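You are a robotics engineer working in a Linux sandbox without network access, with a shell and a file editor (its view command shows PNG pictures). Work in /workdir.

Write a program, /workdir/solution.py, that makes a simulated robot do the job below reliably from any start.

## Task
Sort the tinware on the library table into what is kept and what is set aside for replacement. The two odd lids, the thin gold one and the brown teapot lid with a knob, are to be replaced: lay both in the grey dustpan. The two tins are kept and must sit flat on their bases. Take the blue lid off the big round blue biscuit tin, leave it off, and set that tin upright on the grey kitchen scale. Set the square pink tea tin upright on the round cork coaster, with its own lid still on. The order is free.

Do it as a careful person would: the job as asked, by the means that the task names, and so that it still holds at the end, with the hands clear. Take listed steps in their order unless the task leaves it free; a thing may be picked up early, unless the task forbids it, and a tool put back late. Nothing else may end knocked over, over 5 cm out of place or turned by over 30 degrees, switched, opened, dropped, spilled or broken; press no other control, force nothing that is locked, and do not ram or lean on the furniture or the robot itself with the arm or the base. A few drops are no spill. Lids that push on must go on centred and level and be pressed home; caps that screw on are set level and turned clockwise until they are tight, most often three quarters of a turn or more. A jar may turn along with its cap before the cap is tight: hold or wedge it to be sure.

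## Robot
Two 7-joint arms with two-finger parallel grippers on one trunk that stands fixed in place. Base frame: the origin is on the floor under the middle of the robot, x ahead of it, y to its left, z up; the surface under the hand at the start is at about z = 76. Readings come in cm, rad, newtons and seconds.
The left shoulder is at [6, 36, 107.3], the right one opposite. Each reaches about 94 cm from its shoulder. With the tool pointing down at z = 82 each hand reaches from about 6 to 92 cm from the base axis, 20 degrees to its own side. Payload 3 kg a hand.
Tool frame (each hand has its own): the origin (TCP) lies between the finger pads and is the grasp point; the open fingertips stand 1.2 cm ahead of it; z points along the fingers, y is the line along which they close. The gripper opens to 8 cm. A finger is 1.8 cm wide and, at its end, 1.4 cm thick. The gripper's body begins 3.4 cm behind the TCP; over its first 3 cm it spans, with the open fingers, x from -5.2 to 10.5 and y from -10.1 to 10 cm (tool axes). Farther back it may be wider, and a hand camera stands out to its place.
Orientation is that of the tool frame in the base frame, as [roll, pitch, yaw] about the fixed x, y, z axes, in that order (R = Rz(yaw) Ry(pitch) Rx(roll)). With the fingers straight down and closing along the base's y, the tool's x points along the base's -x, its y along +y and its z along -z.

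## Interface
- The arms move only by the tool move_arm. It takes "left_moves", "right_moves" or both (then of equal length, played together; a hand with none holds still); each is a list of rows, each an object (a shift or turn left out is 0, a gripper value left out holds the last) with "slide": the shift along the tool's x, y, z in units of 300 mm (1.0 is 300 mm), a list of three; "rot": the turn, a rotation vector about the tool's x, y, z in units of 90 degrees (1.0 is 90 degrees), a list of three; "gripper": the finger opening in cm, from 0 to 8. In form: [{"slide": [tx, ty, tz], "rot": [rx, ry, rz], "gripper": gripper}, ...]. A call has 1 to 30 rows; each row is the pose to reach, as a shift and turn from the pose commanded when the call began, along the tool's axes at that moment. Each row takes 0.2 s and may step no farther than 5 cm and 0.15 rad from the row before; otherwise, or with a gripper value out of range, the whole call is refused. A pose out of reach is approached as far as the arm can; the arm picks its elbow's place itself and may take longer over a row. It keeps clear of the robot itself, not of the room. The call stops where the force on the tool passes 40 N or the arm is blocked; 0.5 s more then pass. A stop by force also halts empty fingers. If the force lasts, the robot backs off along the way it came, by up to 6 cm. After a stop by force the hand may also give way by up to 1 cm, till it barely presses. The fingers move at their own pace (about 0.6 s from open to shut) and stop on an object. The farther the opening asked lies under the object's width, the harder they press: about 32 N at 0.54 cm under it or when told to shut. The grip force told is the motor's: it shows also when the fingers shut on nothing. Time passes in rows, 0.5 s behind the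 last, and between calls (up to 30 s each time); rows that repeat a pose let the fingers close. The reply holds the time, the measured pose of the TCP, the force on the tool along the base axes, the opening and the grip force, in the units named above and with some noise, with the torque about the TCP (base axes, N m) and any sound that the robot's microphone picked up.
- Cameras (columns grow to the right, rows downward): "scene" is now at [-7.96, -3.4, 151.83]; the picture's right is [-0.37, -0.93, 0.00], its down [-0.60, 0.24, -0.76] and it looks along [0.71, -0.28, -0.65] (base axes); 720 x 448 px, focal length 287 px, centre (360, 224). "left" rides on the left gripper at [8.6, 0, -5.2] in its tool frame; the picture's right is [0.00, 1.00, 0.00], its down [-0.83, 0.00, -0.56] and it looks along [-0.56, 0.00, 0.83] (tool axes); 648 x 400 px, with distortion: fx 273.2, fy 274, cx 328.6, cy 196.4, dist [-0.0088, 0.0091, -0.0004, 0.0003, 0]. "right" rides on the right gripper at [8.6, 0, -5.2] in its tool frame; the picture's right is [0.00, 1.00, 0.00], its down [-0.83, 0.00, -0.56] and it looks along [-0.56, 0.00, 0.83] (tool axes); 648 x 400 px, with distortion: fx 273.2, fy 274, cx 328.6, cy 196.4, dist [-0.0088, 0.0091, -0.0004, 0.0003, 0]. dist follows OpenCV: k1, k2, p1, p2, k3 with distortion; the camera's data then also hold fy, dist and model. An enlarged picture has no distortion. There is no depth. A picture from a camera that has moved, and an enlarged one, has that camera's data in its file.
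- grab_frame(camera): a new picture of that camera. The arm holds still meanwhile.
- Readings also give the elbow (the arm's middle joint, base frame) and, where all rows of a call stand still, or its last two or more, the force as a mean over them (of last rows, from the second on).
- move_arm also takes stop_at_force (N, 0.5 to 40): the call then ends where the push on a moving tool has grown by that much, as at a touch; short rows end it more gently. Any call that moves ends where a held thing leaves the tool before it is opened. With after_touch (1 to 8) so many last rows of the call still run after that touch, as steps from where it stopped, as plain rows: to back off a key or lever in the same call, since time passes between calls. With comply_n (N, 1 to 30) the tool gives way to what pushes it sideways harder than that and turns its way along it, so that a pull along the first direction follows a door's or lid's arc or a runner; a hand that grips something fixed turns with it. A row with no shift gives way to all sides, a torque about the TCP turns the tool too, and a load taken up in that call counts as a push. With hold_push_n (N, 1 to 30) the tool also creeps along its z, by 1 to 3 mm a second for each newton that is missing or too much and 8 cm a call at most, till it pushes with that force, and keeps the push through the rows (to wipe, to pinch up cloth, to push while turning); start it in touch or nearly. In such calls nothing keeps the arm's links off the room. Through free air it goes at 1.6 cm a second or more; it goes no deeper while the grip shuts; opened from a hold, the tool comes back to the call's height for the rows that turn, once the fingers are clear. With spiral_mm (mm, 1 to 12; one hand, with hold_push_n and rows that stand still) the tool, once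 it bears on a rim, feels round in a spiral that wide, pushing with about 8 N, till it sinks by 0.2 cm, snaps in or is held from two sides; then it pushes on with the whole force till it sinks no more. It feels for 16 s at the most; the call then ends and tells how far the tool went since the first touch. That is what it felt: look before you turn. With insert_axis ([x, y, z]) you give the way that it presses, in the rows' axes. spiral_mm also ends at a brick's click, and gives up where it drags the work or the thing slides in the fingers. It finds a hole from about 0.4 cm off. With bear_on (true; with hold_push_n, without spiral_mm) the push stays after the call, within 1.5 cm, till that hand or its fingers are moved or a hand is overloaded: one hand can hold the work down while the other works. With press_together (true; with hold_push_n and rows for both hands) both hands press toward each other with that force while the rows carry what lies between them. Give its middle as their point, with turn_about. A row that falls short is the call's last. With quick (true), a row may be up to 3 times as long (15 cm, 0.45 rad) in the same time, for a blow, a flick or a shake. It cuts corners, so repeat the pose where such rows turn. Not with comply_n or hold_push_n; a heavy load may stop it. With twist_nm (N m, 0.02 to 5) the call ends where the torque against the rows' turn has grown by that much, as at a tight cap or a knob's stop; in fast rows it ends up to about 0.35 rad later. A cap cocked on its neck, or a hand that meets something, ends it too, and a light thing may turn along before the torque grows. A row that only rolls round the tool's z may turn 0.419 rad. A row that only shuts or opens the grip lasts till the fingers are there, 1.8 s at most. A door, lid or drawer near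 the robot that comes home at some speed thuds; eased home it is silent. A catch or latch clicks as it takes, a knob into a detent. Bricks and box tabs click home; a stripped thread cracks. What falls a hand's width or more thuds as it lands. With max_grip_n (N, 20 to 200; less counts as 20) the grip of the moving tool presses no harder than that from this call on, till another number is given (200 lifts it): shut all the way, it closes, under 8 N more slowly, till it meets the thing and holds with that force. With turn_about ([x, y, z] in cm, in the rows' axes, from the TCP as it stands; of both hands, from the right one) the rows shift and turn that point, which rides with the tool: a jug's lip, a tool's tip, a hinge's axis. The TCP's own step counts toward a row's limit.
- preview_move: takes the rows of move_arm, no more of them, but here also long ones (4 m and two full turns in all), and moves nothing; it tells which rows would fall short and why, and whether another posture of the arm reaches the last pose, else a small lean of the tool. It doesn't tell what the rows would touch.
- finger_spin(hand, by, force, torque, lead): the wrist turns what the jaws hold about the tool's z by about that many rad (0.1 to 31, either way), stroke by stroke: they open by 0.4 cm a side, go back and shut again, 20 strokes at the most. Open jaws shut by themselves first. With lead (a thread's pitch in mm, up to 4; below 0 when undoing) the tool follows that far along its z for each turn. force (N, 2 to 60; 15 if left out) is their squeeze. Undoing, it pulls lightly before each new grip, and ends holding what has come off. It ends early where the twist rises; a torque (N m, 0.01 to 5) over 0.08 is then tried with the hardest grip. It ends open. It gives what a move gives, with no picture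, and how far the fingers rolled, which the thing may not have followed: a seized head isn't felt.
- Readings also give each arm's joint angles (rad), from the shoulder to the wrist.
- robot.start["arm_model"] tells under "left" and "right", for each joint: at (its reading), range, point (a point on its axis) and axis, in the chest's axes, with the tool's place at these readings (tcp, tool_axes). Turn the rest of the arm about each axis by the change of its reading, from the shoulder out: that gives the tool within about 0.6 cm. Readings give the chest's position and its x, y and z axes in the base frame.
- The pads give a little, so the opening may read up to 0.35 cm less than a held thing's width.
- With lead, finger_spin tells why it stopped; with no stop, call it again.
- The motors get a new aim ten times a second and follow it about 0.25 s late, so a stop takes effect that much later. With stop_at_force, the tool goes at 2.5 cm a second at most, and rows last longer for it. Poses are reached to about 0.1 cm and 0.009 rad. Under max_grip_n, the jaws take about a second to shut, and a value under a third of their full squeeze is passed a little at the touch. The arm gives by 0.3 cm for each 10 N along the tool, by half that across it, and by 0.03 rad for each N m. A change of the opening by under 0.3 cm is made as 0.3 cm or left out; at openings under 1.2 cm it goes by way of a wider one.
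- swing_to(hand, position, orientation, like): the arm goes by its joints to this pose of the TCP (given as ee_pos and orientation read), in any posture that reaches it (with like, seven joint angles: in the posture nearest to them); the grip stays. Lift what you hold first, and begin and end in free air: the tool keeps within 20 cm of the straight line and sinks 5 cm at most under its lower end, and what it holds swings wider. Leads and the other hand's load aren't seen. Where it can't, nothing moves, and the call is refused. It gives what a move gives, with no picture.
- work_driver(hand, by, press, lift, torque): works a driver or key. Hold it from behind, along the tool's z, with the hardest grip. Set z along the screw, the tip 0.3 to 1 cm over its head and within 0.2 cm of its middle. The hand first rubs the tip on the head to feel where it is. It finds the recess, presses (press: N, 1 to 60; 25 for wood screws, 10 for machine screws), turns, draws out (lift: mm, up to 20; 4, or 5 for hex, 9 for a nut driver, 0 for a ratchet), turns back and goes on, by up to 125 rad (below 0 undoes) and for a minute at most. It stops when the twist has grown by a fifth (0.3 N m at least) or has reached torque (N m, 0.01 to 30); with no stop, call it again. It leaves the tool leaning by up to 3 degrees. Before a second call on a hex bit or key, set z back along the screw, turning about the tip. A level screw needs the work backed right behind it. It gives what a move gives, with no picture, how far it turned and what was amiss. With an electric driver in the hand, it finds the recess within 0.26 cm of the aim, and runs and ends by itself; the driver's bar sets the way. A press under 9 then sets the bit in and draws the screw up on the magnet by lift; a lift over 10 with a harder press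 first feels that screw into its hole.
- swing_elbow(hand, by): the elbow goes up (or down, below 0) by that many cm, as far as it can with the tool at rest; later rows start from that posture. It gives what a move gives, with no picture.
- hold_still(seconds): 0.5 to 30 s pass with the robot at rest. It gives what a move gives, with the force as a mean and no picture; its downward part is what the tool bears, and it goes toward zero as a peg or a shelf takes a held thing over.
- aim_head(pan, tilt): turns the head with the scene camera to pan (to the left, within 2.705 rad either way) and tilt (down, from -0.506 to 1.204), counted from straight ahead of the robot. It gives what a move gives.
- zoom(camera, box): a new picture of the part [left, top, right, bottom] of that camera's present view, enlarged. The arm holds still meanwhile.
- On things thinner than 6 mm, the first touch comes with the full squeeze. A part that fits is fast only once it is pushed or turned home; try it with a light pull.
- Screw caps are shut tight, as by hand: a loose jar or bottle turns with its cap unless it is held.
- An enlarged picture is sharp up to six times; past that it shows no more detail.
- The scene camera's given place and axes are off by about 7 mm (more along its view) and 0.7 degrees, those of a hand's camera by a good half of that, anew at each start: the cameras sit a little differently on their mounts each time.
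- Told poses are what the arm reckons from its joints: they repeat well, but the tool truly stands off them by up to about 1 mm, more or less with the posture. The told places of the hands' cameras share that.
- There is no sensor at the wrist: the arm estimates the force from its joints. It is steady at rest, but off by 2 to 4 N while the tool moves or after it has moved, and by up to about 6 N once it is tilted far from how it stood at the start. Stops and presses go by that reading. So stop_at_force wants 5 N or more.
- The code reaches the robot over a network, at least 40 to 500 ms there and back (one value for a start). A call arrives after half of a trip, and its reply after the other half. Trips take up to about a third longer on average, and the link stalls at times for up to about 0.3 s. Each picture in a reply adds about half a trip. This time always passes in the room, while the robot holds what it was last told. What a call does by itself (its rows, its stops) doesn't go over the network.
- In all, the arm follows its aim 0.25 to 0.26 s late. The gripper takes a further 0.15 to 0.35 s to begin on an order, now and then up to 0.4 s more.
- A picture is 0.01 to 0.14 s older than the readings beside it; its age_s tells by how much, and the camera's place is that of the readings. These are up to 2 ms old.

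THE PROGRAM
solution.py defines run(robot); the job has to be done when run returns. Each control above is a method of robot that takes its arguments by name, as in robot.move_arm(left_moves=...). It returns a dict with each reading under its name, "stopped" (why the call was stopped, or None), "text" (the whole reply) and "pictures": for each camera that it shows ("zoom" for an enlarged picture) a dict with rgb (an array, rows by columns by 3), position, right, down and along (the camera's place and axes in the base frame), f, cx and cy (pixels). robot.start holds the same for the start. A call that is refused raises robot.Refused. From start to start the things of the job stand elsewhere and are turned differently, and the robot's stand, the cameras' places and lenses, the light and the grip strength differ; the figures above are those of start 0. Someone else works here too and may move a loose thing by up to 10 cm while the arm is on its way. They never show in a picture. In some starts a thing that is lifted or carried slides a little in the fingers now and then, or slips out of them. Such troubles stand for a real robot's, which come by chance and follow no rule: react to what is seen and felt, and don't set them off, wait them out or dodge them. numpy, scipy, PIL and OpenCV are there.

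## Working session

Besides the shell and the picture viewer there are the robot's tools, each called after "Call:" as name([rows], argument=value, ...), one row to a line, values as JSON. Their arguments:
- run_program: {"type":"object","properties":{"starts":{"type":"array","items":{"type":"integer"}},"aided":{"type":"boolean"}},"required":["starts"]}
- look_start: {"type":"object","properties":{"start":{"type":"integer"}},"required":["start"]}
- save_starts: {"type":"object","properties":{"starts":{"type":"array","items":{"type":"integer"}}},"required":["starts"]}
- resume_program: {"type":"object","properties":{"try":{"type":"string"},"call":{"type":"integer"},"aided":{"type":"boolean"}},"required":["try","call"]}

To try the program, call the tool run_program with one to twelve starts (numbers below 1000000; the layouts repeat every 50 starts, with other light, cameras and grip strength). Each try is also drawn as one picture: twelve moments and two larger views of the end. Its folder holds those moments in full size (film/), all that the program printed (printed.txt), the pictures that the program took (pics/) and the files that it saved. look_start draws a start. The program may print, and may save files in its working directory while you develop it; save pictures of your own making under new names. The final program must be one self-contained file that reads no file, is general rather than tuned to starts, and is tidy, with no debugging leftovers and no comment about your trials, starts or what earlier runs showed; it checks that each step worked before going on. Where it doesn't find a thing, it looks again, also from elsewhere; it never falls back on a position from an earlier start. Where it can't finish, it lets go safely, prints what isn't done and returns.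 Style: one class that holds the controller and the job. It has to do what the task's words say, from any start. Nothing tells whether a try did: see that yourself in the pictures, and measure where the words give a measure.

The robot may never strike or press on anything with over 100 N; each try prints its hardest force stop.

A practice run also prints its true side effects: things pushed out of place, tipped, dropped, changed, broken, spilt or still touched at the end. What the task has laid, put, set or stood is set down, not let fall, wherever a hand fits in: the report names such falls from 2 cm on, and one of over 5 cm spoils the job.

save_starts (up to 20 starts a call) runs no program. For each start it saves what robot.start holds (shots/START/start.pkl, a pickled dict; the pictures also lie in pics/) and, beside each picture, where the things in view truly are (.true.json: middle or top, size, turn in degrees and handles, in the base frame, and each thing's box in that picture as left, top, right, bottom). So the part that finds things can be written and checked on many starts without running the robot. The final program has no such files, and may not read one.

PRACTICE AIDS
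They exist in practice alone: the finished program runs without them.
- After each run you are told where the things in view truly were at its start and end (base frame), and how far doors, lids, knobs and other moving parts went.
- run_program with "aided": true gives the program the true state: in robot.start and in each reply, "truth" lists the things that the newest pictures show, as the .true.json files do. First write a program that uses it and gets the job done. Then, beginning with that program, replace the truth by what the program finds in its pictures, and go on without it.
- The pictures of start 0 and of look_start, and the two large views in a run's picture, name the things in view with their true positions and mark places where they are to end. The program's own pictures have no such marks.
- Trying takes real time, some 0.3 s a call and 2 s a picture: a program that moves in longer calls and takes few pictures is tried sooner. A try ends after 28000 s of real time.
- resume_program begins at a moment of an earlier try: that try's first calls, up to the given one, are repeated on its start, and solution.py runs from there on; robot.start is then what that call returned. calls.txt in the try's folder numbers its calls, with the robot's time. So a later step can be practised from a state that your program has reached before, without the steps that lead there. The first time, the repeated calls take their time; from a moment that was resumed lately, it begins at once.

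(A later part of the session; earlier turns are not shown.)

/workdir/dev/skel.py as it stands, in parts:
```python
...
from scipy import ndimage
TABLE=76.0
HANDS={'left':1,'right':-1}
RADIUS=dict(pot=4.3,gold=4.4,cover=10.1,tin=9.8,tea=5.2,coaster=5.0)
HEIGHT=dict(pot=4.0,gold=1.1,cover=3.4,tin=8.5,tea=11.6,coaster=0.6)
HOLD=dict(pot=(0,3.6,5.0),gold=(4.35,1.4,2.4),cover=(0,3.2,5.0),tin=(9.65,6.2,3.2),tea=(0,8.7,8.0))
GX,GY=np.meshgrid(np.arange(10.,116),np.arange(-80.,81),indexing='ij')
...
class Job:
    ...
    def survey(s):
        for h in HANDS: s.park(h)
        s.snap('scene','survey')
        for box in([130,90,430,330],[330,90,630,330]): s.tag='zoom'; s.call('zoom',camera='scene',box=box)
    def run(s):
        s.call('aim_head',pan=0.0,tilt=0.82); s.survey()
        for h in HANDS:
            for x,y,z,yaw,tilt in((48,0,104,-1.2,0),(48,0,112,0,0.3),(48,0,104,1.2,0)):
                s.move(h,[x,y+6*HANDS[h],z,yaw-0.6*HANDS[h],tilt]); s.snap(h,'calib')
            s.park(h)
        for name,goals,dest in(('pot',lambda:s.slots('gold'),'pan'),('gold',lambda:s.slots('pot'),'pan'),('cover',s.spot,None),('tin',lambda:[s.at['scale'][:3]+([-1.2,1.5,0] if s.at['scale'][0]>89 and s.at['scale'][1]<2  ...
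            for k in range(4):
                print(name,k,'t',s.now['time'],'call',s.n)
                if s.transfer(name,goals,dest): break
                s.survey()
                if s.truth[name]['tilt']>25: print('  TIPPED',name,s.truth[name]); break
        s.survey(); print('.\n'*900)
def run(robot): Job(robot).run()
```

```bash
cd /workdir; python3 - <<'E'
s=open('dev/skel.py').read()
s=s.replace("s.survey(); print('.\\n'*900)","s.survey()")
s=s.replace("TABLE=76.0\n","TABLE=76.0\nimport builtins\ndef print(*a):\n    with open('log.txt','a') as f: builtins.print(*a,file=f)\n",1)
open('dev/skel.py','w').write(s)
E
cp dev/skel.py solution.py
for i in 0 1 2 4 5 6; do echo "== $i"; f=runs/010_start$i/printed.txt; grep -E '!!|  stop|TIPPED|^[a-z]+ [1-9]' $f | cut -c1-170; sed -n '/^tin 0/,/^tea 0/p' $f | grep -E 'held|over|down' | cut -c1-120; done
```

```text
== 0
  held tin 0.29 32.1 -1.0 [51.5, 19.6, 83.1] 1 rel [ 0.7  -9.41  2.01] w 0.29 32.2 Fz -5.0 [0.33, 0.19, -0.09]
  over [84.1, 8.5, 85.2] 1 rel [ 0.7  -9.33  1.98] w 0.29 32.3 Fz -6.9 [0.32, 0.16, 0.0]
  down -0.05 [84.2, 8.5, 82.1] 0 rel [ 0.67 -9.43  1.85] w 0.29 32.0 Fz -5.9 [0.39, 0.09, 0.11]
== 1
   stop right [-0.07  0.04  1.95  0.    0.01] None w 0.15 call 63
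   stop right [ 0.   -0.03 -2.89  0.   -0.  ] None w 2.35 call 65
  held tin 0.27 39.1 1.1 [56.5, 19.6, 83.1] 1 rel [ 0.6  -9.42  2.07] w 0.29 38.9 Fz -5.1 [0.25, 0.36, -0.09]
  over [89.3, 8.5, 85.1] 1 rel [ 0.68 -9.46  2.12] w 0.29 39.0 Fz -6.4 [0.18, 0.29, 0.17]
  down 0.04 [89.2, 8.5, 82.1] 0 rel [ 0.73 -9.41  1.94] w 0.27 39.1 Fz -3.5 [0.17, 0.5, 0.01]
== 2
   stop left [-0.09 -0.06 -3.99  0.    0.  ] None w 3.19 call 113
   stop left [14.9  12.55 -6.9  -1.47  0.  ] None w 3.19 call 117
   stop left [43.38 -1.87 -1.42 -0.84  0.  ] None w 8.0 call 119
  held tin 0.29 32.5 1.9 [56.4, 9.6, 83.1] 1 rel [-0.68  9.37  2.03] w 0.29 31.9 Fz -5.0 [0.34, 0.26, 0.01]
  over [87.9, 0.1, 85.0] 1 rel [-0.71  9.46  1.94] w 0.29 32.1 Fz -4.8 [0.34, 0.2, 0.04]
  down -0.03 [88.0, 0.1, 82.1] 0 rel [-0.67  9.43  1.87] w 0.29 31.9 Fz -2.8 [-0.1, 0.14, 0.01]
== 4
  held tin 0.27 31.8 -1.1 [56.4, 19.5, 83.1] 1 rel [ 0.72 -9.36  2.07] w 0.27 31.5 Fz -7.4 [0.33, 0.46, 0.0]
  over [89.1, 8.6, 84.9] 1 rel [ 0.68 -9.38  2.1 ] w 0.27 31.8 Fz -5.8 [0.38, 0.43, -0.04]
  down 0.08 [89.3, 8.5, 82.1] 0 rel [ 0.7  -9.42  1.98] w 0.27 32.1 Fz -4.7 [0.46, 0.28, -0.13]
== 5
   stop left [ 8.21  5.49 -2.24 -0.22 -0.  ] stopped in row 4 (left hand): the held thing left the tool; the commanded pose is now the measured one w 0.0 call 33
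pot 1 t 63.1 call 44
  held tin 0.32 41.7 1.7 [50.8, 19.7, 83.1] 1 rel [ 1.15 -9.33  2.05] w 0.32 40.9 Fz -6.4 [0.83, 0.13, -0.08]
  over [83.9, 8.2, 85.0] 1 rel [ 1.17 -9.39  2.08] w 0.32 41.0 Fz -5.3 [0.23, 0.28, -0.01]
  down -0.03 [84.0, 8.2, 82.1] 0 rel [ 1.09 -9.4   1.87] w 0.32 40.7 Fz -3.7 [0.35, 0.32, 0.05]
== 6
  held tin 0.27 39.8 0.8 [47.2, 20.4, 83.2] 0 rel [-0.32 -9.35  2.03] w 0.27 39.5 Fz -4.9 [0.13, -0.21, -0.02]
  over [80.0, 9.3, 85.1] 0 rel [-0.3  -9.48  1.96] w 0.27 40.1 Fz -4.3 [0.31, -0.15, -0.01]
  down -0.02 [80.0, 9.4, 82.1] 0 rel [-0.33 -9.35  1.88] w 0.27 40.1 Fz -3.7 [0.26, -0.24, -0.17]
```

```bash
cd /workdir && ls && ls dev runs && cat dev/skel.py
```

```text
dev
pics
runs
shots
solution.py
start0
dev:
base.py
m1.png
m2.png
mont.py
orth_all.py
ortho.py
skel.py
tab.py

runs:
002_start1
003_start3
004_start3
005_start3
006_start12
009_start2
010_start0
010_start1
010_start2
010_start4
010_start5
010_start6
import numpy as np, cv2, json
from scipy.spatial.transform import Rotation
from scipy import ndimage
TABLE=76.0
import builtins
def print(*a):
    with open('log.txt','a') as f: builtins.print(*a,file=f)
HANDS={'left':1,'right':-1}
RADIUS=dict(pot=4.3,gold=4.4,cover=10.1,tin=9.8,tea=5.2,coaster=5.0)
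HEIGHT=dict(pot=4.0,gold=1.1,cover=3.4,tin=8.5,tea=11.6,coaster=0.6)
HOLD=dict(pot=(0,3.6,5.0),gold=(4.35,1.4,2.4),cover=(0,3.2,5.0),tin=(9.65,6.2,3.2),tea=(0,8.7,8.0))
GX,GY=np.meshgrid(np.arange(10.,116),np.arange(-80.,81),indexing='ij')
def way(a): return np.array([np.cos(a),np.sin(a)])
class Lost(Exception): pass
class Job:
    def __init__(s,robot):
        s.robot=robot; s.now=robot.start; s.at={}; s.aim={h:np.zeros(5) for h in HANDS}; s.n=0; s.truth={}; s.log={}; s.all={}
        s.note(s.now,'start')
        for h in HANDS: s.aim[h]=s.sensed(h)
    def note(s,r,what):
        for t in r.get('truth',[]):
            n=t['name']
            if n=='lid': n='cover' if t['size'][0]>15 else 'tealid'
            if n=='dustpan' and 'top' not in t: continue
            k={'wax tin lid':'gold','teapot lid':'pot','biscuit tin':'tin','tea tin':'tea','dustpan':'pan','kitchen scale pan':'scale'}.get(n,n)
            if k in('mug','book'): k+=str(int(round(t['yaw']/20)))
            p=np.array(t.get('centre',t.get('top')))
            if k in s.truth and k not in('biscuit','tealid',getattr(s,'busy',None)):
                q=np.array(s.truth[k].get('centre',s.truth[k].get('top')))
                if np.linalg.norm(p-q)>0.6: print('   !! moved',k,q,p,t.get('yaw'),t.get('tilt'),'call',s.n,what,[np.round(s.aim[h][:3]) for h in HANDS])
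            s.truth[k]=t
        if r.get('pictures'):
            s.log[s.n]=dict(tag=getattr(s,'tag',''),seen=[t for t in r['truth']],all=dict(s.truth))
            json.dump(s.log,open('truth.json','w'))
    def call(s,what,**kw):
        r=getattr(s.robot,what)(**kw); s.n+=1; s.note(r,what)
        if 'left_ee_pos' in r: s.now=r
        return r
    @staticmethod
    def frame(p): return Rotation.from_euler('ZY',[p[3],p[4]]).as_matrix()*[-1,1,-1]
    def sensed(s,h):
        R=Rotation.from_euler('xyz',s.now[h+'_orientation']).as_matrix()
        yaw=np.arctan2(-R[0,1],R[1,1]); yaw+=2*np.pi*round((s.aim[h][3]-yaw)/(2*np.pi))
        return np.array([*s.now[h+'_ee_pos'],yaw,np.arctan2(-R[:2,2]@way(yaw),-R[2,2])])
    def row(s,h,p):
        R=s.frame(s.aim[h])
        return {'slide':((p[:3]-s.aim[h][:3])@R/30).tolist(),'rot':(Rotation.from_matrix(R.T@s.frame(p)).as_rotvec()/(np.pi/2)).tolist()}
    def move(s,h,*path,pace=4.0,grip=None,guard=None):
        steps=[]; last=s.aim[h]
        for p in path:
            p=np.asarray(p,float); n=int(np.ceil(max(np.linalg.norm(p[:3]-last[:3])/pace,np.linalg.norm(p[3:]-last[3:])/0.13,1e-3)))
            steps+=list(np.linspace(last,p,n+1)[1:]); last=p
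        for k in range(0,len(steps),30):
            part=steps[k:k+30]; rows=[s.row(h,p) for p in part]
            if grip is not None: rows[0]['gripper']=grip
            r=s.call('move_arm',**{h+'_moves':rows},**({'stop_at_force':guard} if guard else {}))
            s.aim[h]=part[-1].copy(); miss=s.sensed(h)-s.aim[h]
            if r['stopped'] or np.linalg.norm(miss[:3])>0.6 or np.abs(miss[3:]).max()>0.04:
                s.aim[h]+=miss
                if not(guard and 'as much as was asked' in (r['stopped'] or '')): print('   stop',h,np.round(miss,2),r['stopped'],'w',r[h+'_width'],'call',s.n)
                return False
            s.aim[h]+=0.25*miss
        return True
    def grip(s,h,w):
        s.call('move_arm',**{h+'_moves':[{'gripper':w}]*2}); return s.now[h+'_width']
    def snap(s,cam,tag):
        s.tag=tag; r=s.call('grab_frame',camera=cam); s.sync(); return r['pictures'][cam]
    def sync(s):
        for k in ('pot','gold','cover','tin','tea','coaster','pan','scale'):
            t=s.truth.get(k)
            if t is None: continue
            if 'top' in t: s.at[k]=np.array([*t['top'],np.radians(t['yaw'])])
            else: s.at[k]=np.array([*t['centre'][:2],t['centre'][2]-t['size'][2]/2,np.radians(t['yaw'])])
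    def park(s,h):
        a=s.aim[h]; s.move(h,[a[0],a[1],max(a[2],104),a[3],a[4]],[42,52*HANDS[h],112,0,0])
    def relief(s,skip=()):
        H=np.full(GX.shape,TABLE)
        def disc(c,r,z): H[np.hypot(GX-c[0],GY-c[1])<=r]=np.maximum(H,z)[np.hypot(GX-c[0],GY-c[1])<=r]
        for k,t in s.truth.items():
            if k[:3] in('mug','boo') or k in('milk jug','kettle','teaspoon'): disc(t['centre'],t['size'][0]/2,t['foot_top_z'][1])
        for k,p in s.at.items():
            if k in skip: continue
            u=(GX-p[0])*np.cos(p[3])+(GY-p[1])*np.sin(p[3]); v=np.abs((GY-p[1])*np.cos(p[3])-(GX-p[0])*np.sin(p[3]))
            if k=='pan':
                h=np.where((u>-9)&(u<13.5)&(v<12.5),np.where((u<-7.6)|(v>10.8),np.interp(u,[-3,13.5],[82.4,76.8]),76.4),0)
                H=np.maximum(H,np.where((u>-21)&(u<-8)&(v<1.8),82.4,h))
            elif k=='scale': H=np.maximum(H,np.where((np.hypot(GX-p[0],GY-p[1])<13),77.9,0))
            elif k=='cover': disc(p,10.1,p[2]+1.9); disc(p,1.2,p[2]+3.4)
            else: disc(p,RADIUS[k],p[2]+HEIGHT[k])
        return H
    @staticmethod
    def widen(H,r):
        a=np.arange(-int(r),int(r)+1); return cv2.dilate(H,(np.hypot(*np.meshgrid(a,a))<=r).astype(np.uint8))
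    @staticmethod
    def under(H,P): return ndimage.map_coordinates(H,[P[...,0]-GX[0,0],P[...,1]-GY[0,0]],order=0,mode='nearest')
    def hold(s,name,c,yaw,side,tilt):
        r,up,_=HOLD[name]; return np.array([*(c[:2]+side*r*way(yaw+np.pi/2)),c[2]+up+0.5*abs(tilt),yaw,tilt])
    def strain(s,h,p):
        d=p[:2]-[6,36*HANDS[h]]; R=s.frame(p); w=np.append(d,p[2]-107.3)-20.7*R[:,2]
        out=w-R[:,2]*(w@R[:,2]); far=np.linalg.norm(w-8.8*out/np.linalg.norm(out))
        twist=abs(p[3]-np.arctan2(w[1],w[0]))
        return 0.3*max(0,far-65)+30*max(0,far-70.8)+0.3*max(0,28-far)+30*max(0,22.5-far)+0.3*twist+100*max(0,twist-1.9)
    def headroom(s,H,p,opening):
        body=[[x,y,-3.4] for x in(-4,-2,0,2,4) for y in np.arange(-10,11,2)]+[[x,y,-3.4] for x in(6.5,8.5,10.5) for y in(-2,0,2)]+[[x,y*(opening/2+1.4),0.3] for x in(-.9,.9) for y in(-1,1)]
        P=p[:3]+np.array(body)@s.frame(p).T
        return (P[:,2]-s.under(H,P)).min()
    def plan(s,name,goals):
        c=s.at[name]; H=s.relief([name]); maps=[(s.widen(H,1),20),(s.widen(H,3),0.5)]; op=HOLD[name][2]
        def crowd(p): return sum(w*max(0,0.3-s.headroom(M,p,op)) for M,w in maps)
        def cost(h,p):
            if name!='tea': return s.strain(h,p)+crowd(p),0
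            alts=[(s.strain(h,p)+crowd(p)+max(crowd(q:=p+np.r_[6.4*e*way(p[3]),0,0,0])+s.strain(h,q),0)+0.5*(e>0),e) for e in(-1,1)]
            return min(alts)
        free=np.radians(np.arange(-180,180,15)); picks=c[3]+np.pi/2*np.arange(-4,5) if name=='tea' else free
        plans=[]
        for h in HANDS:
            for side in((-1,1) if HOLD[name][0] else (0,)):
                for tilt in((0,-0.4,0.4) if name in('pot',) else (0,)):
                    A=[cost(h,s.hold(name,c,y,side,tilt)) for y in picks]
                    for g in goals:
                        B=[cost(h,s.hold(name,g,y,side,tilt)) for y in free]
                        a=np.array([q[0] for q in A])
                        if name=='gold' and c[2]>80: a=a+np.array([5*max(0,np.linalg.norm(s.hold(name,c,y,side,0)[:2]-s.at['cover'][:2])-8.8) for y in picks])
                        T=a[:,None]+np.array([q[0] for q in B])+0.4*np.abs(picks[:,None]-free)+4*abs(tilt)
                        i,j=np.unravel_index(T.argmin(),T.shape)
                        plans.append(dict(cost=T[i,j],hand=h,side=side,tilt=tilt,yaw=picks[i],end=free[j],goal=g,entry=A[i][1],exit=B[j][1]))
        plans.sort(key=lambda p:p['cost'])
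        for p in plans[:3]:
            h=p['hand']; a=s.hold(name,c,p['yaw'],p['side'],p['tilt']); b=s.hold(name,p['goal'],p['end'],p['side'],p['tilt']); up=np.array([0,0,12,0,0])
            r=s.call('preview_move',**{h+'_moves':[s.row(h,q) for q in((s.aim[h]+a+up)/2,a+up,a,(a+b)/2+up/2,b,b+up)]})
            print('  plan',name,*[np.round(v,2).tolist() if k!='hand' else v for k,v in p.items()],r['text'][:120])
            if 'short' not in r['text']: return p
        return plans[0]
    def route(s,name,p,start):
        H=s.relief([name]); F=s.widen(H,RADIUS[name]+1.2); B=s.widen(H,1.5); g=p['goal']; d=g[:2]-start[:2]; L=np.linalg.norm(d)
        best=None
        for bend in(0,-6,6,-12,12,-20,20):
            t=np.linspace(0,1,int((L+2*abs(bend))/2.2)+3)
            xy=start[:2]+t[:,None]*d+bend*np.sin(np.pi*t)[:,None]*np.array([-d[1],d[0]])/max(L,1)
            yaw=p['yaw']+t*(p['end']-p['yaw'])
            foot=np.maximum(s.under(F,xy),TABLE)+(3 if name=='tin' else 1.2)
            e=3 if name=='tin' else 1.2; foot[0]=start[2]+e; foot[-1]=g[2]+e
            P=np.array([s.hold(name,np.r_[xy[k],foot[k]],yaw[k],p['side'],p['tilt']) for k in range(len(t))])
            P[1:-1,2]+=[max(0,1-s.headroom(B,q,0)) for q in P[1:-1]]
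            z=ndimage.maximum_filter1d(P[:,2],3,mode='nearest'); k=np.arange(len(t))
            P[:,2]=(z[None,:]-2.0*np.abs(k[:,None]-k[None,:])).max(1)
            cost=(P[:,2]-TABLE-HOLD[name][1]).sum()+len(t)*1.0+sum(max(0,s.strain(p['hand'],q)-3) for q in P)+50*np.maximum(0,30-xy[:,0]).sum()
            if best is None or cost<best[0]: best=(cost,bend,P)
        print('  route bend',best[1],'top',np.round(best[2][:,2].max()-HOLD[name][1]-TABLE,1))
        return best[2]
    def look(s,h,c,yaw,tag,rise=20):
        a=s.aim[h]; z=max(102,a[2])
        p=np.array([c[0],c[1],c[2]+rise,yaw,0.])
        while s.strain(h,p)>3 and np.hypot(p[0]-6,p[1]-36*HANDS[h])>50: p[:2]-=(p[:2]-[6,36*HANDS[h]])*0.02
        if np.linalg.norm(a[:2]-p[:2])>12: s.move(h,[a[0],a[1],z,a[3],a[4]],[p[0],p[1],max(z,p[2]),yaw,0],p)
        else: s.move(h,p)
        return s.snap(h,tag)
    def transfer(s,name,goals,dest):
        p=s.plan(name,goals()); h=p['hand']; other='left' if h=='right' else 'right'
        if abs(s.aim[other][1])<50 or s.aim[other][2]<110: s.park(other)
        g=p['goal']; s.look(h,np.r_[s.at[dest][:2] if dest else g[:2],TABLE],np.arctan2(g[1]-36*HANDS[h],g[0]-6),'dest_'+str(dest),27)
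        up=np.array([0,0,1.,0,0])
        for k in range(4):
            c=s.at[name].copy(); a=s.hold(name,c,p['yaw'],p['side'],p['tilt']); q=s.aim[h]
            if k==0: s.move(h,[q[0],q[1],103,q[3],q[4]],[a[0],a[1],103,a[3],a[4]],a+14*up,grip=HOLD[name][2])
            s.snap(h,'hover_'+name)
            if np.linalg.norm(s.at[name][:2]-c[:2])>1: return False
            if name=='tea':
                e=np.r_[6.4*p['entry']*way(a[3]),0,0,0]
                s.move(h,a+e+6*up); s.snap(h,'near_'+name)
            else:
                s.move(h,a+5*up); s.snap(h,'near_'+name)
            if np.linalg.norm(s.at[name][:2]-c[:2])>0.5: s.move(h,a+14*up); return False
            break
        if name=='tea':
            s.move(h,a+e,pace=1,guard=8); s.snap(h,'entry_tea'); s.move(h,a,pace=0.4,guard=6)
        elif name in('gold','cover'):
            s.move(h,a+0.9*up,pace=1,guard=6); s.move(h,a-0.6*up,pace=0.1,guard=5); print('  touch',np.round(s.aim[h][2]-a[2],2)); s.move(h,s.aim[h]+0.12*up)
        else: s.move(h,a,pace=0.5,guard=6)
        s.busy=name
        w=s.grip(h,0); f=s.now[h+'_grip_force']; f0=s.now[h+'_contact_force'][2]
        s.snap(h,'held0_'+name)
        p['goal']=min(goals(),key=lambda g:np.linalg.norm(g-p['goal']))
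        P=s.route(name,p,c)
        ok=s.move(h,s.aim[h]+(3 if name in('cover','tin') else 1.2)*up,pace=0.4)
        s.snap(h,'held1_'+name); T=lambda:(s.truth[name]['centre'],s.truth[name]['tilt'],'rel',np.round((np.array(s.truth[name]['centre'])-s.sensed(h)[:3])@s.frame(s.sensed(h)),2),'w',s.now[h+'_width'],s.now[h+'_grip_force'],'Fz',s.now[h+'_contact_force'][2],s.now[h+'_moment'])
        print('  held',name,w,f,f0,*T())
        if name=='cover':
            print('  tin',s.truth['tin']['foot_top_z']); P[:8,2]=np.maximum(P[:8,2],s.aim[h][2])
        m=len(P)*2//3
        ok=ok and s.move(h,*P[1:m],pace=2.6)
        s.snap(h,'carry_'+name); print('  mid',*T())
        ok=ok and s.move(h,*P[m:],pace=2.6)
        s.snap(h,'over_'+name); print('  over',*T())
        b=s.hold(name,p['goal'],p['end'],p['side'],p['tilt'])
        if ok:
            s.move(h,b+1.0*up,pace=1,guard=6) and s.move(h,b-1.0*up,pace=0.1,guard=5)
            print('  down',np.round(s.aim[h][2]-b[2],2),*T())
        s.grip(h,HOLD[name][2])
        if name=='tea': s.move(h,s.aim[h]+np.r_[6.4*p['exit']*way(b[3]),0,0,0],pace=0.6)
        s.move(h,s.aim[h]+3*up,pace=1); s.move(h,s.aim[h]+12*up)
        s.snap(h,'after_'+name); s.busy=None; print('  after',*T())
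        return ok and np.linalg.norm(s.at[name][:2]-min(goals(),key=lambda g:np.linalg.norm(g-p['goal']))[:2])<2
    def slots(s,other):
        P=s.at['pan']; G=[np.r_[P[:2]+k*4.9*way(P[3]+np.pi/2)+0.5*way(P[3]),76.35] for k in(-1,1)]
        return [g for g in G if np.linalg.norm(g[:2]-s.at[other][:2])>7]
    def spot(s):
        D=ndimage.distance_transform_edt(s.relief(['cover'])<=TABLE); T=s.at['tin']
        cost=np.hypot(GX-T[0]+6,GY-T[1]-24)+100*(D<13)+100*(GX<40); k=np.unravel_index(cost.argmin(),cost.shape)
        return [np.array([GX[k],GY[k],TABLE])]
    def survey(s):
        for h in HANDS: s.park(h)
        s.snap('scene','survey')
        for box in([130,90,430,330],[330,90,630,330]): s.tag='zoom'; s.call('zoom',camera='scene',box=box)
    def run(s):
        s.call('aim_head',pan=0.0,tilt=0.82); s.survey()
        for h in HANDS:
            for x,y,z,yaw,tilt in((48,0,104,-1.2,0),(48,0,112,0,0.3),(48,0,104,1.2,0)):
                s.move(h,[x,y+6*HANDS[h],z,yaw-0.6*HANDS[h],tilt]); s.snap(h,'calib')
            s.park(h)
        for name,goals,dest in(('pot',lambda:s.slots('gold'),'pan'),('gold',lambda:s.slots('pot'),'pan'),('cover',s.spot,None),('tin',lambda:[s.at['scale'][:3]+([-1.2,1.5,0] if s.at['scale'][0]>89 and s.at['scale'][1]<2 else [0,0,0])],'scale'),('tea',lambda:[s.at['coaster'][:3]+[0,0,.6]],'coaster')):
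            for k in range(4):
                print(name,k,'t',s.now['time'],'call',s.n)
                if s.transfer(name,goals,dest): break
                s.survey()
                if s.truth[name]['tilt']>25: print('  TIPPED',name,s.truth[name]); break
        s.survey()
def run(robot): Job(robot).run()
```

```bash
cd /workdir && cat runs/010_start5/printed.txt | cut -c1-600 | head -60; echo; cat runs/010_start5/log.txt | cut -c1-260 | sed -n 1,70p
```

```text
pot 0 t 35.5 call 20
  plan pot 0.46 left 0 0 -1.05 -0.52 [41.37, -24.86, 76.35] 0 0 every row is in reach
  route bend 0 top 7.6
  held pot 1.86 41.1 1.9 [60.7, -12.0, 79.3] 0 rel [ 0.01 -0.03  1.54] w 1.86 40.7 Fz -1.9 [-0.05, -0.02, 0.05]
   stop left [ 8.21  5.49 -2.24 -0.22 -0.  ] stopped in row 4 (left hand): the held thing left the tool; the commanded pose is now the measured one w 0.0 call 33
  mid [59.1, -13.1, 78.0] 0 rel [-0.06  1.73  6.96] w 0.0 31.7 Fz -1.1 [0.09, 0.13, 0.04]
  over [59.1, -13.1, 78.0] 0 rel [-0.06  1.73  6.96] w 0.0 31.7 Fz -1.1 [0.09, 0.13, 0.04]
  after [59.1, -13.1, 78.0] 0 rel [-0.06  1.74 22.02] w 4.97 0.1 Fz -0.7 [0.06, -0.02, 0.09]
pot 1 t 63.1 call 44
  plan pot 0.46 left 0 0 -1.05 -0.52 [41.37, -24.86, 76.35] 0 0 every row is in reach
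  route bend 0 top 7.6
  held pot 1.86 41.3 0.5 [59.1, -13.1, 79.2] 0 rel [0.   0.01 1.57] w 1.86 41.0 Fz -3.5 [0.09, -0.08, -0.16]
  mid [47.8, -20.6, 85.6] 0 rel [-0.   -0.04  1.59] w 1.86 40.9 Fz -0.4 [0.08, 0.02, 0.04]
  over [41.3, -24.8, 85.5] 0 rel [ 0.04 -0.06  1.51] w 1.86 41.0 Fz -0.9 [-0.18, -0.03, 0.01]
  down 0.25 [41.4, -24.9, 78.4] 0 rel [-0.04  0.02  1.8 ] w 1.86 41.3 Fz 1.8 [0.15, -0.11, -0.02]
  after [41.4, -24.9, 78.4] 0 rel [-0.02  0.03 16.79] w 4.97 0.0 Fz -1.0 [0.23, 0.05, 0.06]
gold 0 t 92.7 call 66
  plan gold 1.28 left -1 0 0.0 0.0 [31.58, -24.34, 76.35] 0 0 every row is in reach
  touch 0.05
  route bend 0 top 12.7
  held gold 0.02 41.0 -0.3 [45.2, 19.0, 86.3] 4 rel [-0.06  4.35  1.18] w 0.02 40.5 Fz -0.7 [0.02, -0.02, -0.13]
  mid [36.4, -8.5, 83.7] 4 rel [0.03 4.35 1.23] w 0.0 41.2 Fz -0.5 [0.02, 0.05, -0.15]
  over [31.5, -24.3, 81.8] 4 rel [0.04 4.29 1.2 ] w 0.0 41.1 Fz -0.2 [-0.01, 0.06, 0.0]
  down 0.42 [31.5, -24.3, 77.1] 4 rel [0.04 4.41 1.07] w 0.0 41.0 Fz 3.0 [0.19, 0.34, -0.07]
  after [31.5, -24.2, 76.8] 0 rel [-0.12  4.49 16.38] w 2.42 0.0 Fz -0.5 [0.21, -0.01, -0.04]
cover 0 t 124.1 call 90
  plan cover 0.16 left 0 0 -0.26 -0.26 [46.0, 44.0, 76.0] 0 0 every row is in reach
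  touch -0.13
  route bend 0 top 9.7
  held cover 1.96 41.4 0.9 [52.0, 20.0, 87.8] 0 rel [-0.05 -0.05  1.55] w 1.96 40.9 Fz -3.6 [0.15, 0.01, -0.01]
  tin [76.0, 84.5]
  mid [48.4, 34.7, 87.4] 0 rel [-0.04  0.04  1.44] w 1.96 41.1 Fz -1.1 [0.3, 0.15, 0.01]
  over [46.2, 44.0, 85.4] 0 rel [-0.13  0.02  1.49] w 1.96 40.7 Fz -0.4 [0.1, 0.0, 0.02]
  down -0.02 [46.1, 44.0, 77.7] 0 rel [-0.05  0.01  1.48] w 1.96 41.2 Fz 0.0 [0.02, -0.11, -0.16]
  after [46.1, 44.0, 77.7] 0 rel [-0.14 -0.04 16.46] w 5.06 0.0 Fz 0.0 [0.14, 0.09, 0.0]
tin 0 t 158.4 call 114
  plan tin 0.86 left 1 0 0.52 1.05 [84.8, 9.0, 77.8] 0 0 every row is in reach
  route bend 0 top 4.9
  held tin 0.32 41.7 1.7 [50.8, 19.7, 83.1] 1 rel [ 1.15 -9.33  2.05] w 0.32 40.9 Fz -6.4 [0.83, 0.13, -0.08]
  mid [72.2, 12.2, 85.0] 1 rel [ 1.17 -9.34  2.11] w 0.32 41.1 Fz -6.3 [0.14, 0.36, 0.1]
  over [83.9, 8.2, 85.0] 1 rel [ 1.17 -9.39  2.08] w 0.32 41.0 Fz -5.3 [0.23, 0.28, -0.01]
  down -0.03 [84.0, 8.2, 82.1] 0 rel [ 1.09 -9.4   1.87] w 0.32 40.7 Fz -3.7 [0.35, 0.32, 0.05]
  after [84.2, 8.1, 82.0] 0 rel [ 1.16 -9.59 17.  ] w 3.22 0.1 Fz -1.0 [0.0, -0.07, -0.07]
tea 0 t 187.4 call 136
  plan tea 0.44 right 0 0 0.47 0.52 [60.6, -0.1, 76.6] -1 -1 right hand would fall short: row 2, 3 (row 2: the arm would meet the other arm; short by 3.1 cm and 0.017 rad; no clear 
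  plan tea 1.64 left 0 0 -1.1 -0.79 [60.6, -0.1, 76.6] 1 -1 every row is in reach
  route bend 0 top 1.8
  held tea 7.36 41.1 0.1 [32.9, 14.3, 82.9] 0 rel [0.03 0.02 2.92] w 7.36 41.0 Fz -4.5 [0.18, 0.1, -0.2]
  mid [50.1, 5.3, 83.6] 0 rel [ 0.12 -0.01  2.96] w 7.36 41.3 Fz -3.5 [0.22, -0.04, -0.21]
  over [60.5, -0.1, 83.6] 0 rel [ 0.11 -0.01  2.93] w 7.36 40.8 Fz -2.0 [0.14, -0.07, -0.05]
  down -0.08 [60.5, -0.1, 82.3] 0 rel [ 0.09 -0.06  2.92] w 7.36 41.0 Fz -2.5 [0.17, 0.05, 0.17]
  after [60.5, 0.0, 82.2] 0 rel [-6.22 -0.05 18.03] w 8.0 0.0 Fz -0.5 [0.11, -0.08, -0.08]
.
.
.
.
.
.
.
.
cat: runs/010_start5/log.txt: No such file or directory
```

```bash
cd /workdir && diff dev/skel.py solution.py && echo same; cat dev/ortho.py dev/mont.py; ls runs/010_start0 runs/010_start0/pics | head -100; cat runs/010_start0/pics/$(ls runs/010_start0/pics | grep json | sed -n 5p)
```

```text
same
import numpy as np,cv2,pickle,sys
def proj(pic,P):
    d=np.asarray(P,float)-pic['position']; z=d@pic['along']; x=d@pic['right']/z; y=d@pic['down']/z
    if 'dist' in pic:
        k1,k2,p1,p2,k3=pic['dist']; r=x*x+y*y; g=1+k1*r+k2*r*r
        x,y=x*g+2*p1*x*y+p2*(r+2*x*x),y*g+p1*(r+2*y*y)+2*p2*x*y
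    return np.stack([pic['cx']+pic['f']*x,pic['cy']+pic.get('fy',pic['f'])*y],-1)
def ortho(pic,c,half,z,res=0.04,grid=True):
    n=int(2*half/res); a=half-(np.arange(n)+.5)*res
    X,Y=np.meshgrid(c[0]+a,c[1]+a,indexing='ij')
    uv=proj(pic,np.stack([X,Y,np.full_like(X,z)],-1)).astype(np.float32)-0.5
    im=cv2.remap(np.ascontiguousarray(pic['rgb'][...,::-1]),uv[...,0],uv[...,1],cv2.INTER_CUBIC)
    if grid:
        for k in range(-int(half),int(half)+1):
            q=int((half-k)/res)
            for j in range(-int(half),int(half)+1):
                cv2.circle(im,(q,int((half-j)/res)),2 if (k%5 or j%5) else 4,(0,255,0),-1)
    return im
import sys,cv2,numpy as np
out=sys.argv[1]; cols=int(sys.argv[2]); sc=float(sys.argv[3]); fs=sys.argv[4:]
ims=[cv2.imread(f) for f in fs]
h=max(i.shape[0] for i in ims); w=max(i.shape[1] for i in ims)
rows=(len(ims)+cols-1)//cols
M=np.zeros((rows*h,cols*w,3),np.uint8)
for k,i in enumerate(ims):
    r,c=divmod(k,cols); M[r*h:r*h+i.shape[0],c*w:c*w+i.shape[1]]=i
    cv2.putText(M,fs[k][-34:],(c*w+3,r*h+14),0,0.45,(0,255,255),1)
if sc!=1: M=cv2.resize(M,None,fx=sc,fy=sc,interpolation=cv2.INTER_AREA if sc<1 else cv2.INTER_CUBIC)
cv2.imwrite(out,M)
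runs/010_start0:
calls.txt
film
film.png
pics
printed.txt
solution.py
truth.json

runs/010_start0/pics:
000_left.json
000_left.png
000_right.json
000_right.png
000_scene.json
000_scene.png
005_scene.json
005_scene.png
006_zoom.json
006_zoom.png
007_zoom.json
007_zoom.png
009_left.json
009_left.png
012_left.json
012_left.png
014_left.json
014_left.png
018_right.json
018_right.png
021_right.json
021_right.png
023_right.json
023_right.png
028_right.json
028_right.png
031_right.json
031_right.png
033_right.json
033_right.png
037_right.json
037_right.png
039_right.json
039_right.png
041_right.json
041_right.png
044_right.json
044_right.png
051_right.json
051_right.png
057_right.json
057_right.png
059_right.json
059_right.png
062_right.json
062_right.png
068_right.json
068_right.png
070_right.json
070_right.png
074_right.json
074_right.png
076_right.json
076_right.png
084_right.json
084_right.png
089_left.json
089_left.png
091_left.json
091_left.png
094_left.json
094_left.png
100_left.json
100_left.png
102_left.json
102_left.png
104_left.json
104_left.png
107_left.json
107_left.png
114_left.json
114_left.png
118_left.json
118_left.png
120_left.json
120_left.png
122_left.json
122_left.png
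126_left.json
126_left.png
128_left.json
128_left.png
130_left.json
130_left.png
133_left.json
133_left.png
140_left.json
140_left.png
143_left.json
143_left.png
{"position": [-7.89, 0.0, 150.83], "right": [0.0015, -1.0, -0.0001], "down": [-0.7313, -0.0011, -0.6821], "along": [0.6821, 0.0011, -0.7313], "f": 535.9, "cx": 509.3, "cy": 250.1, "age_s": 0.05}
```

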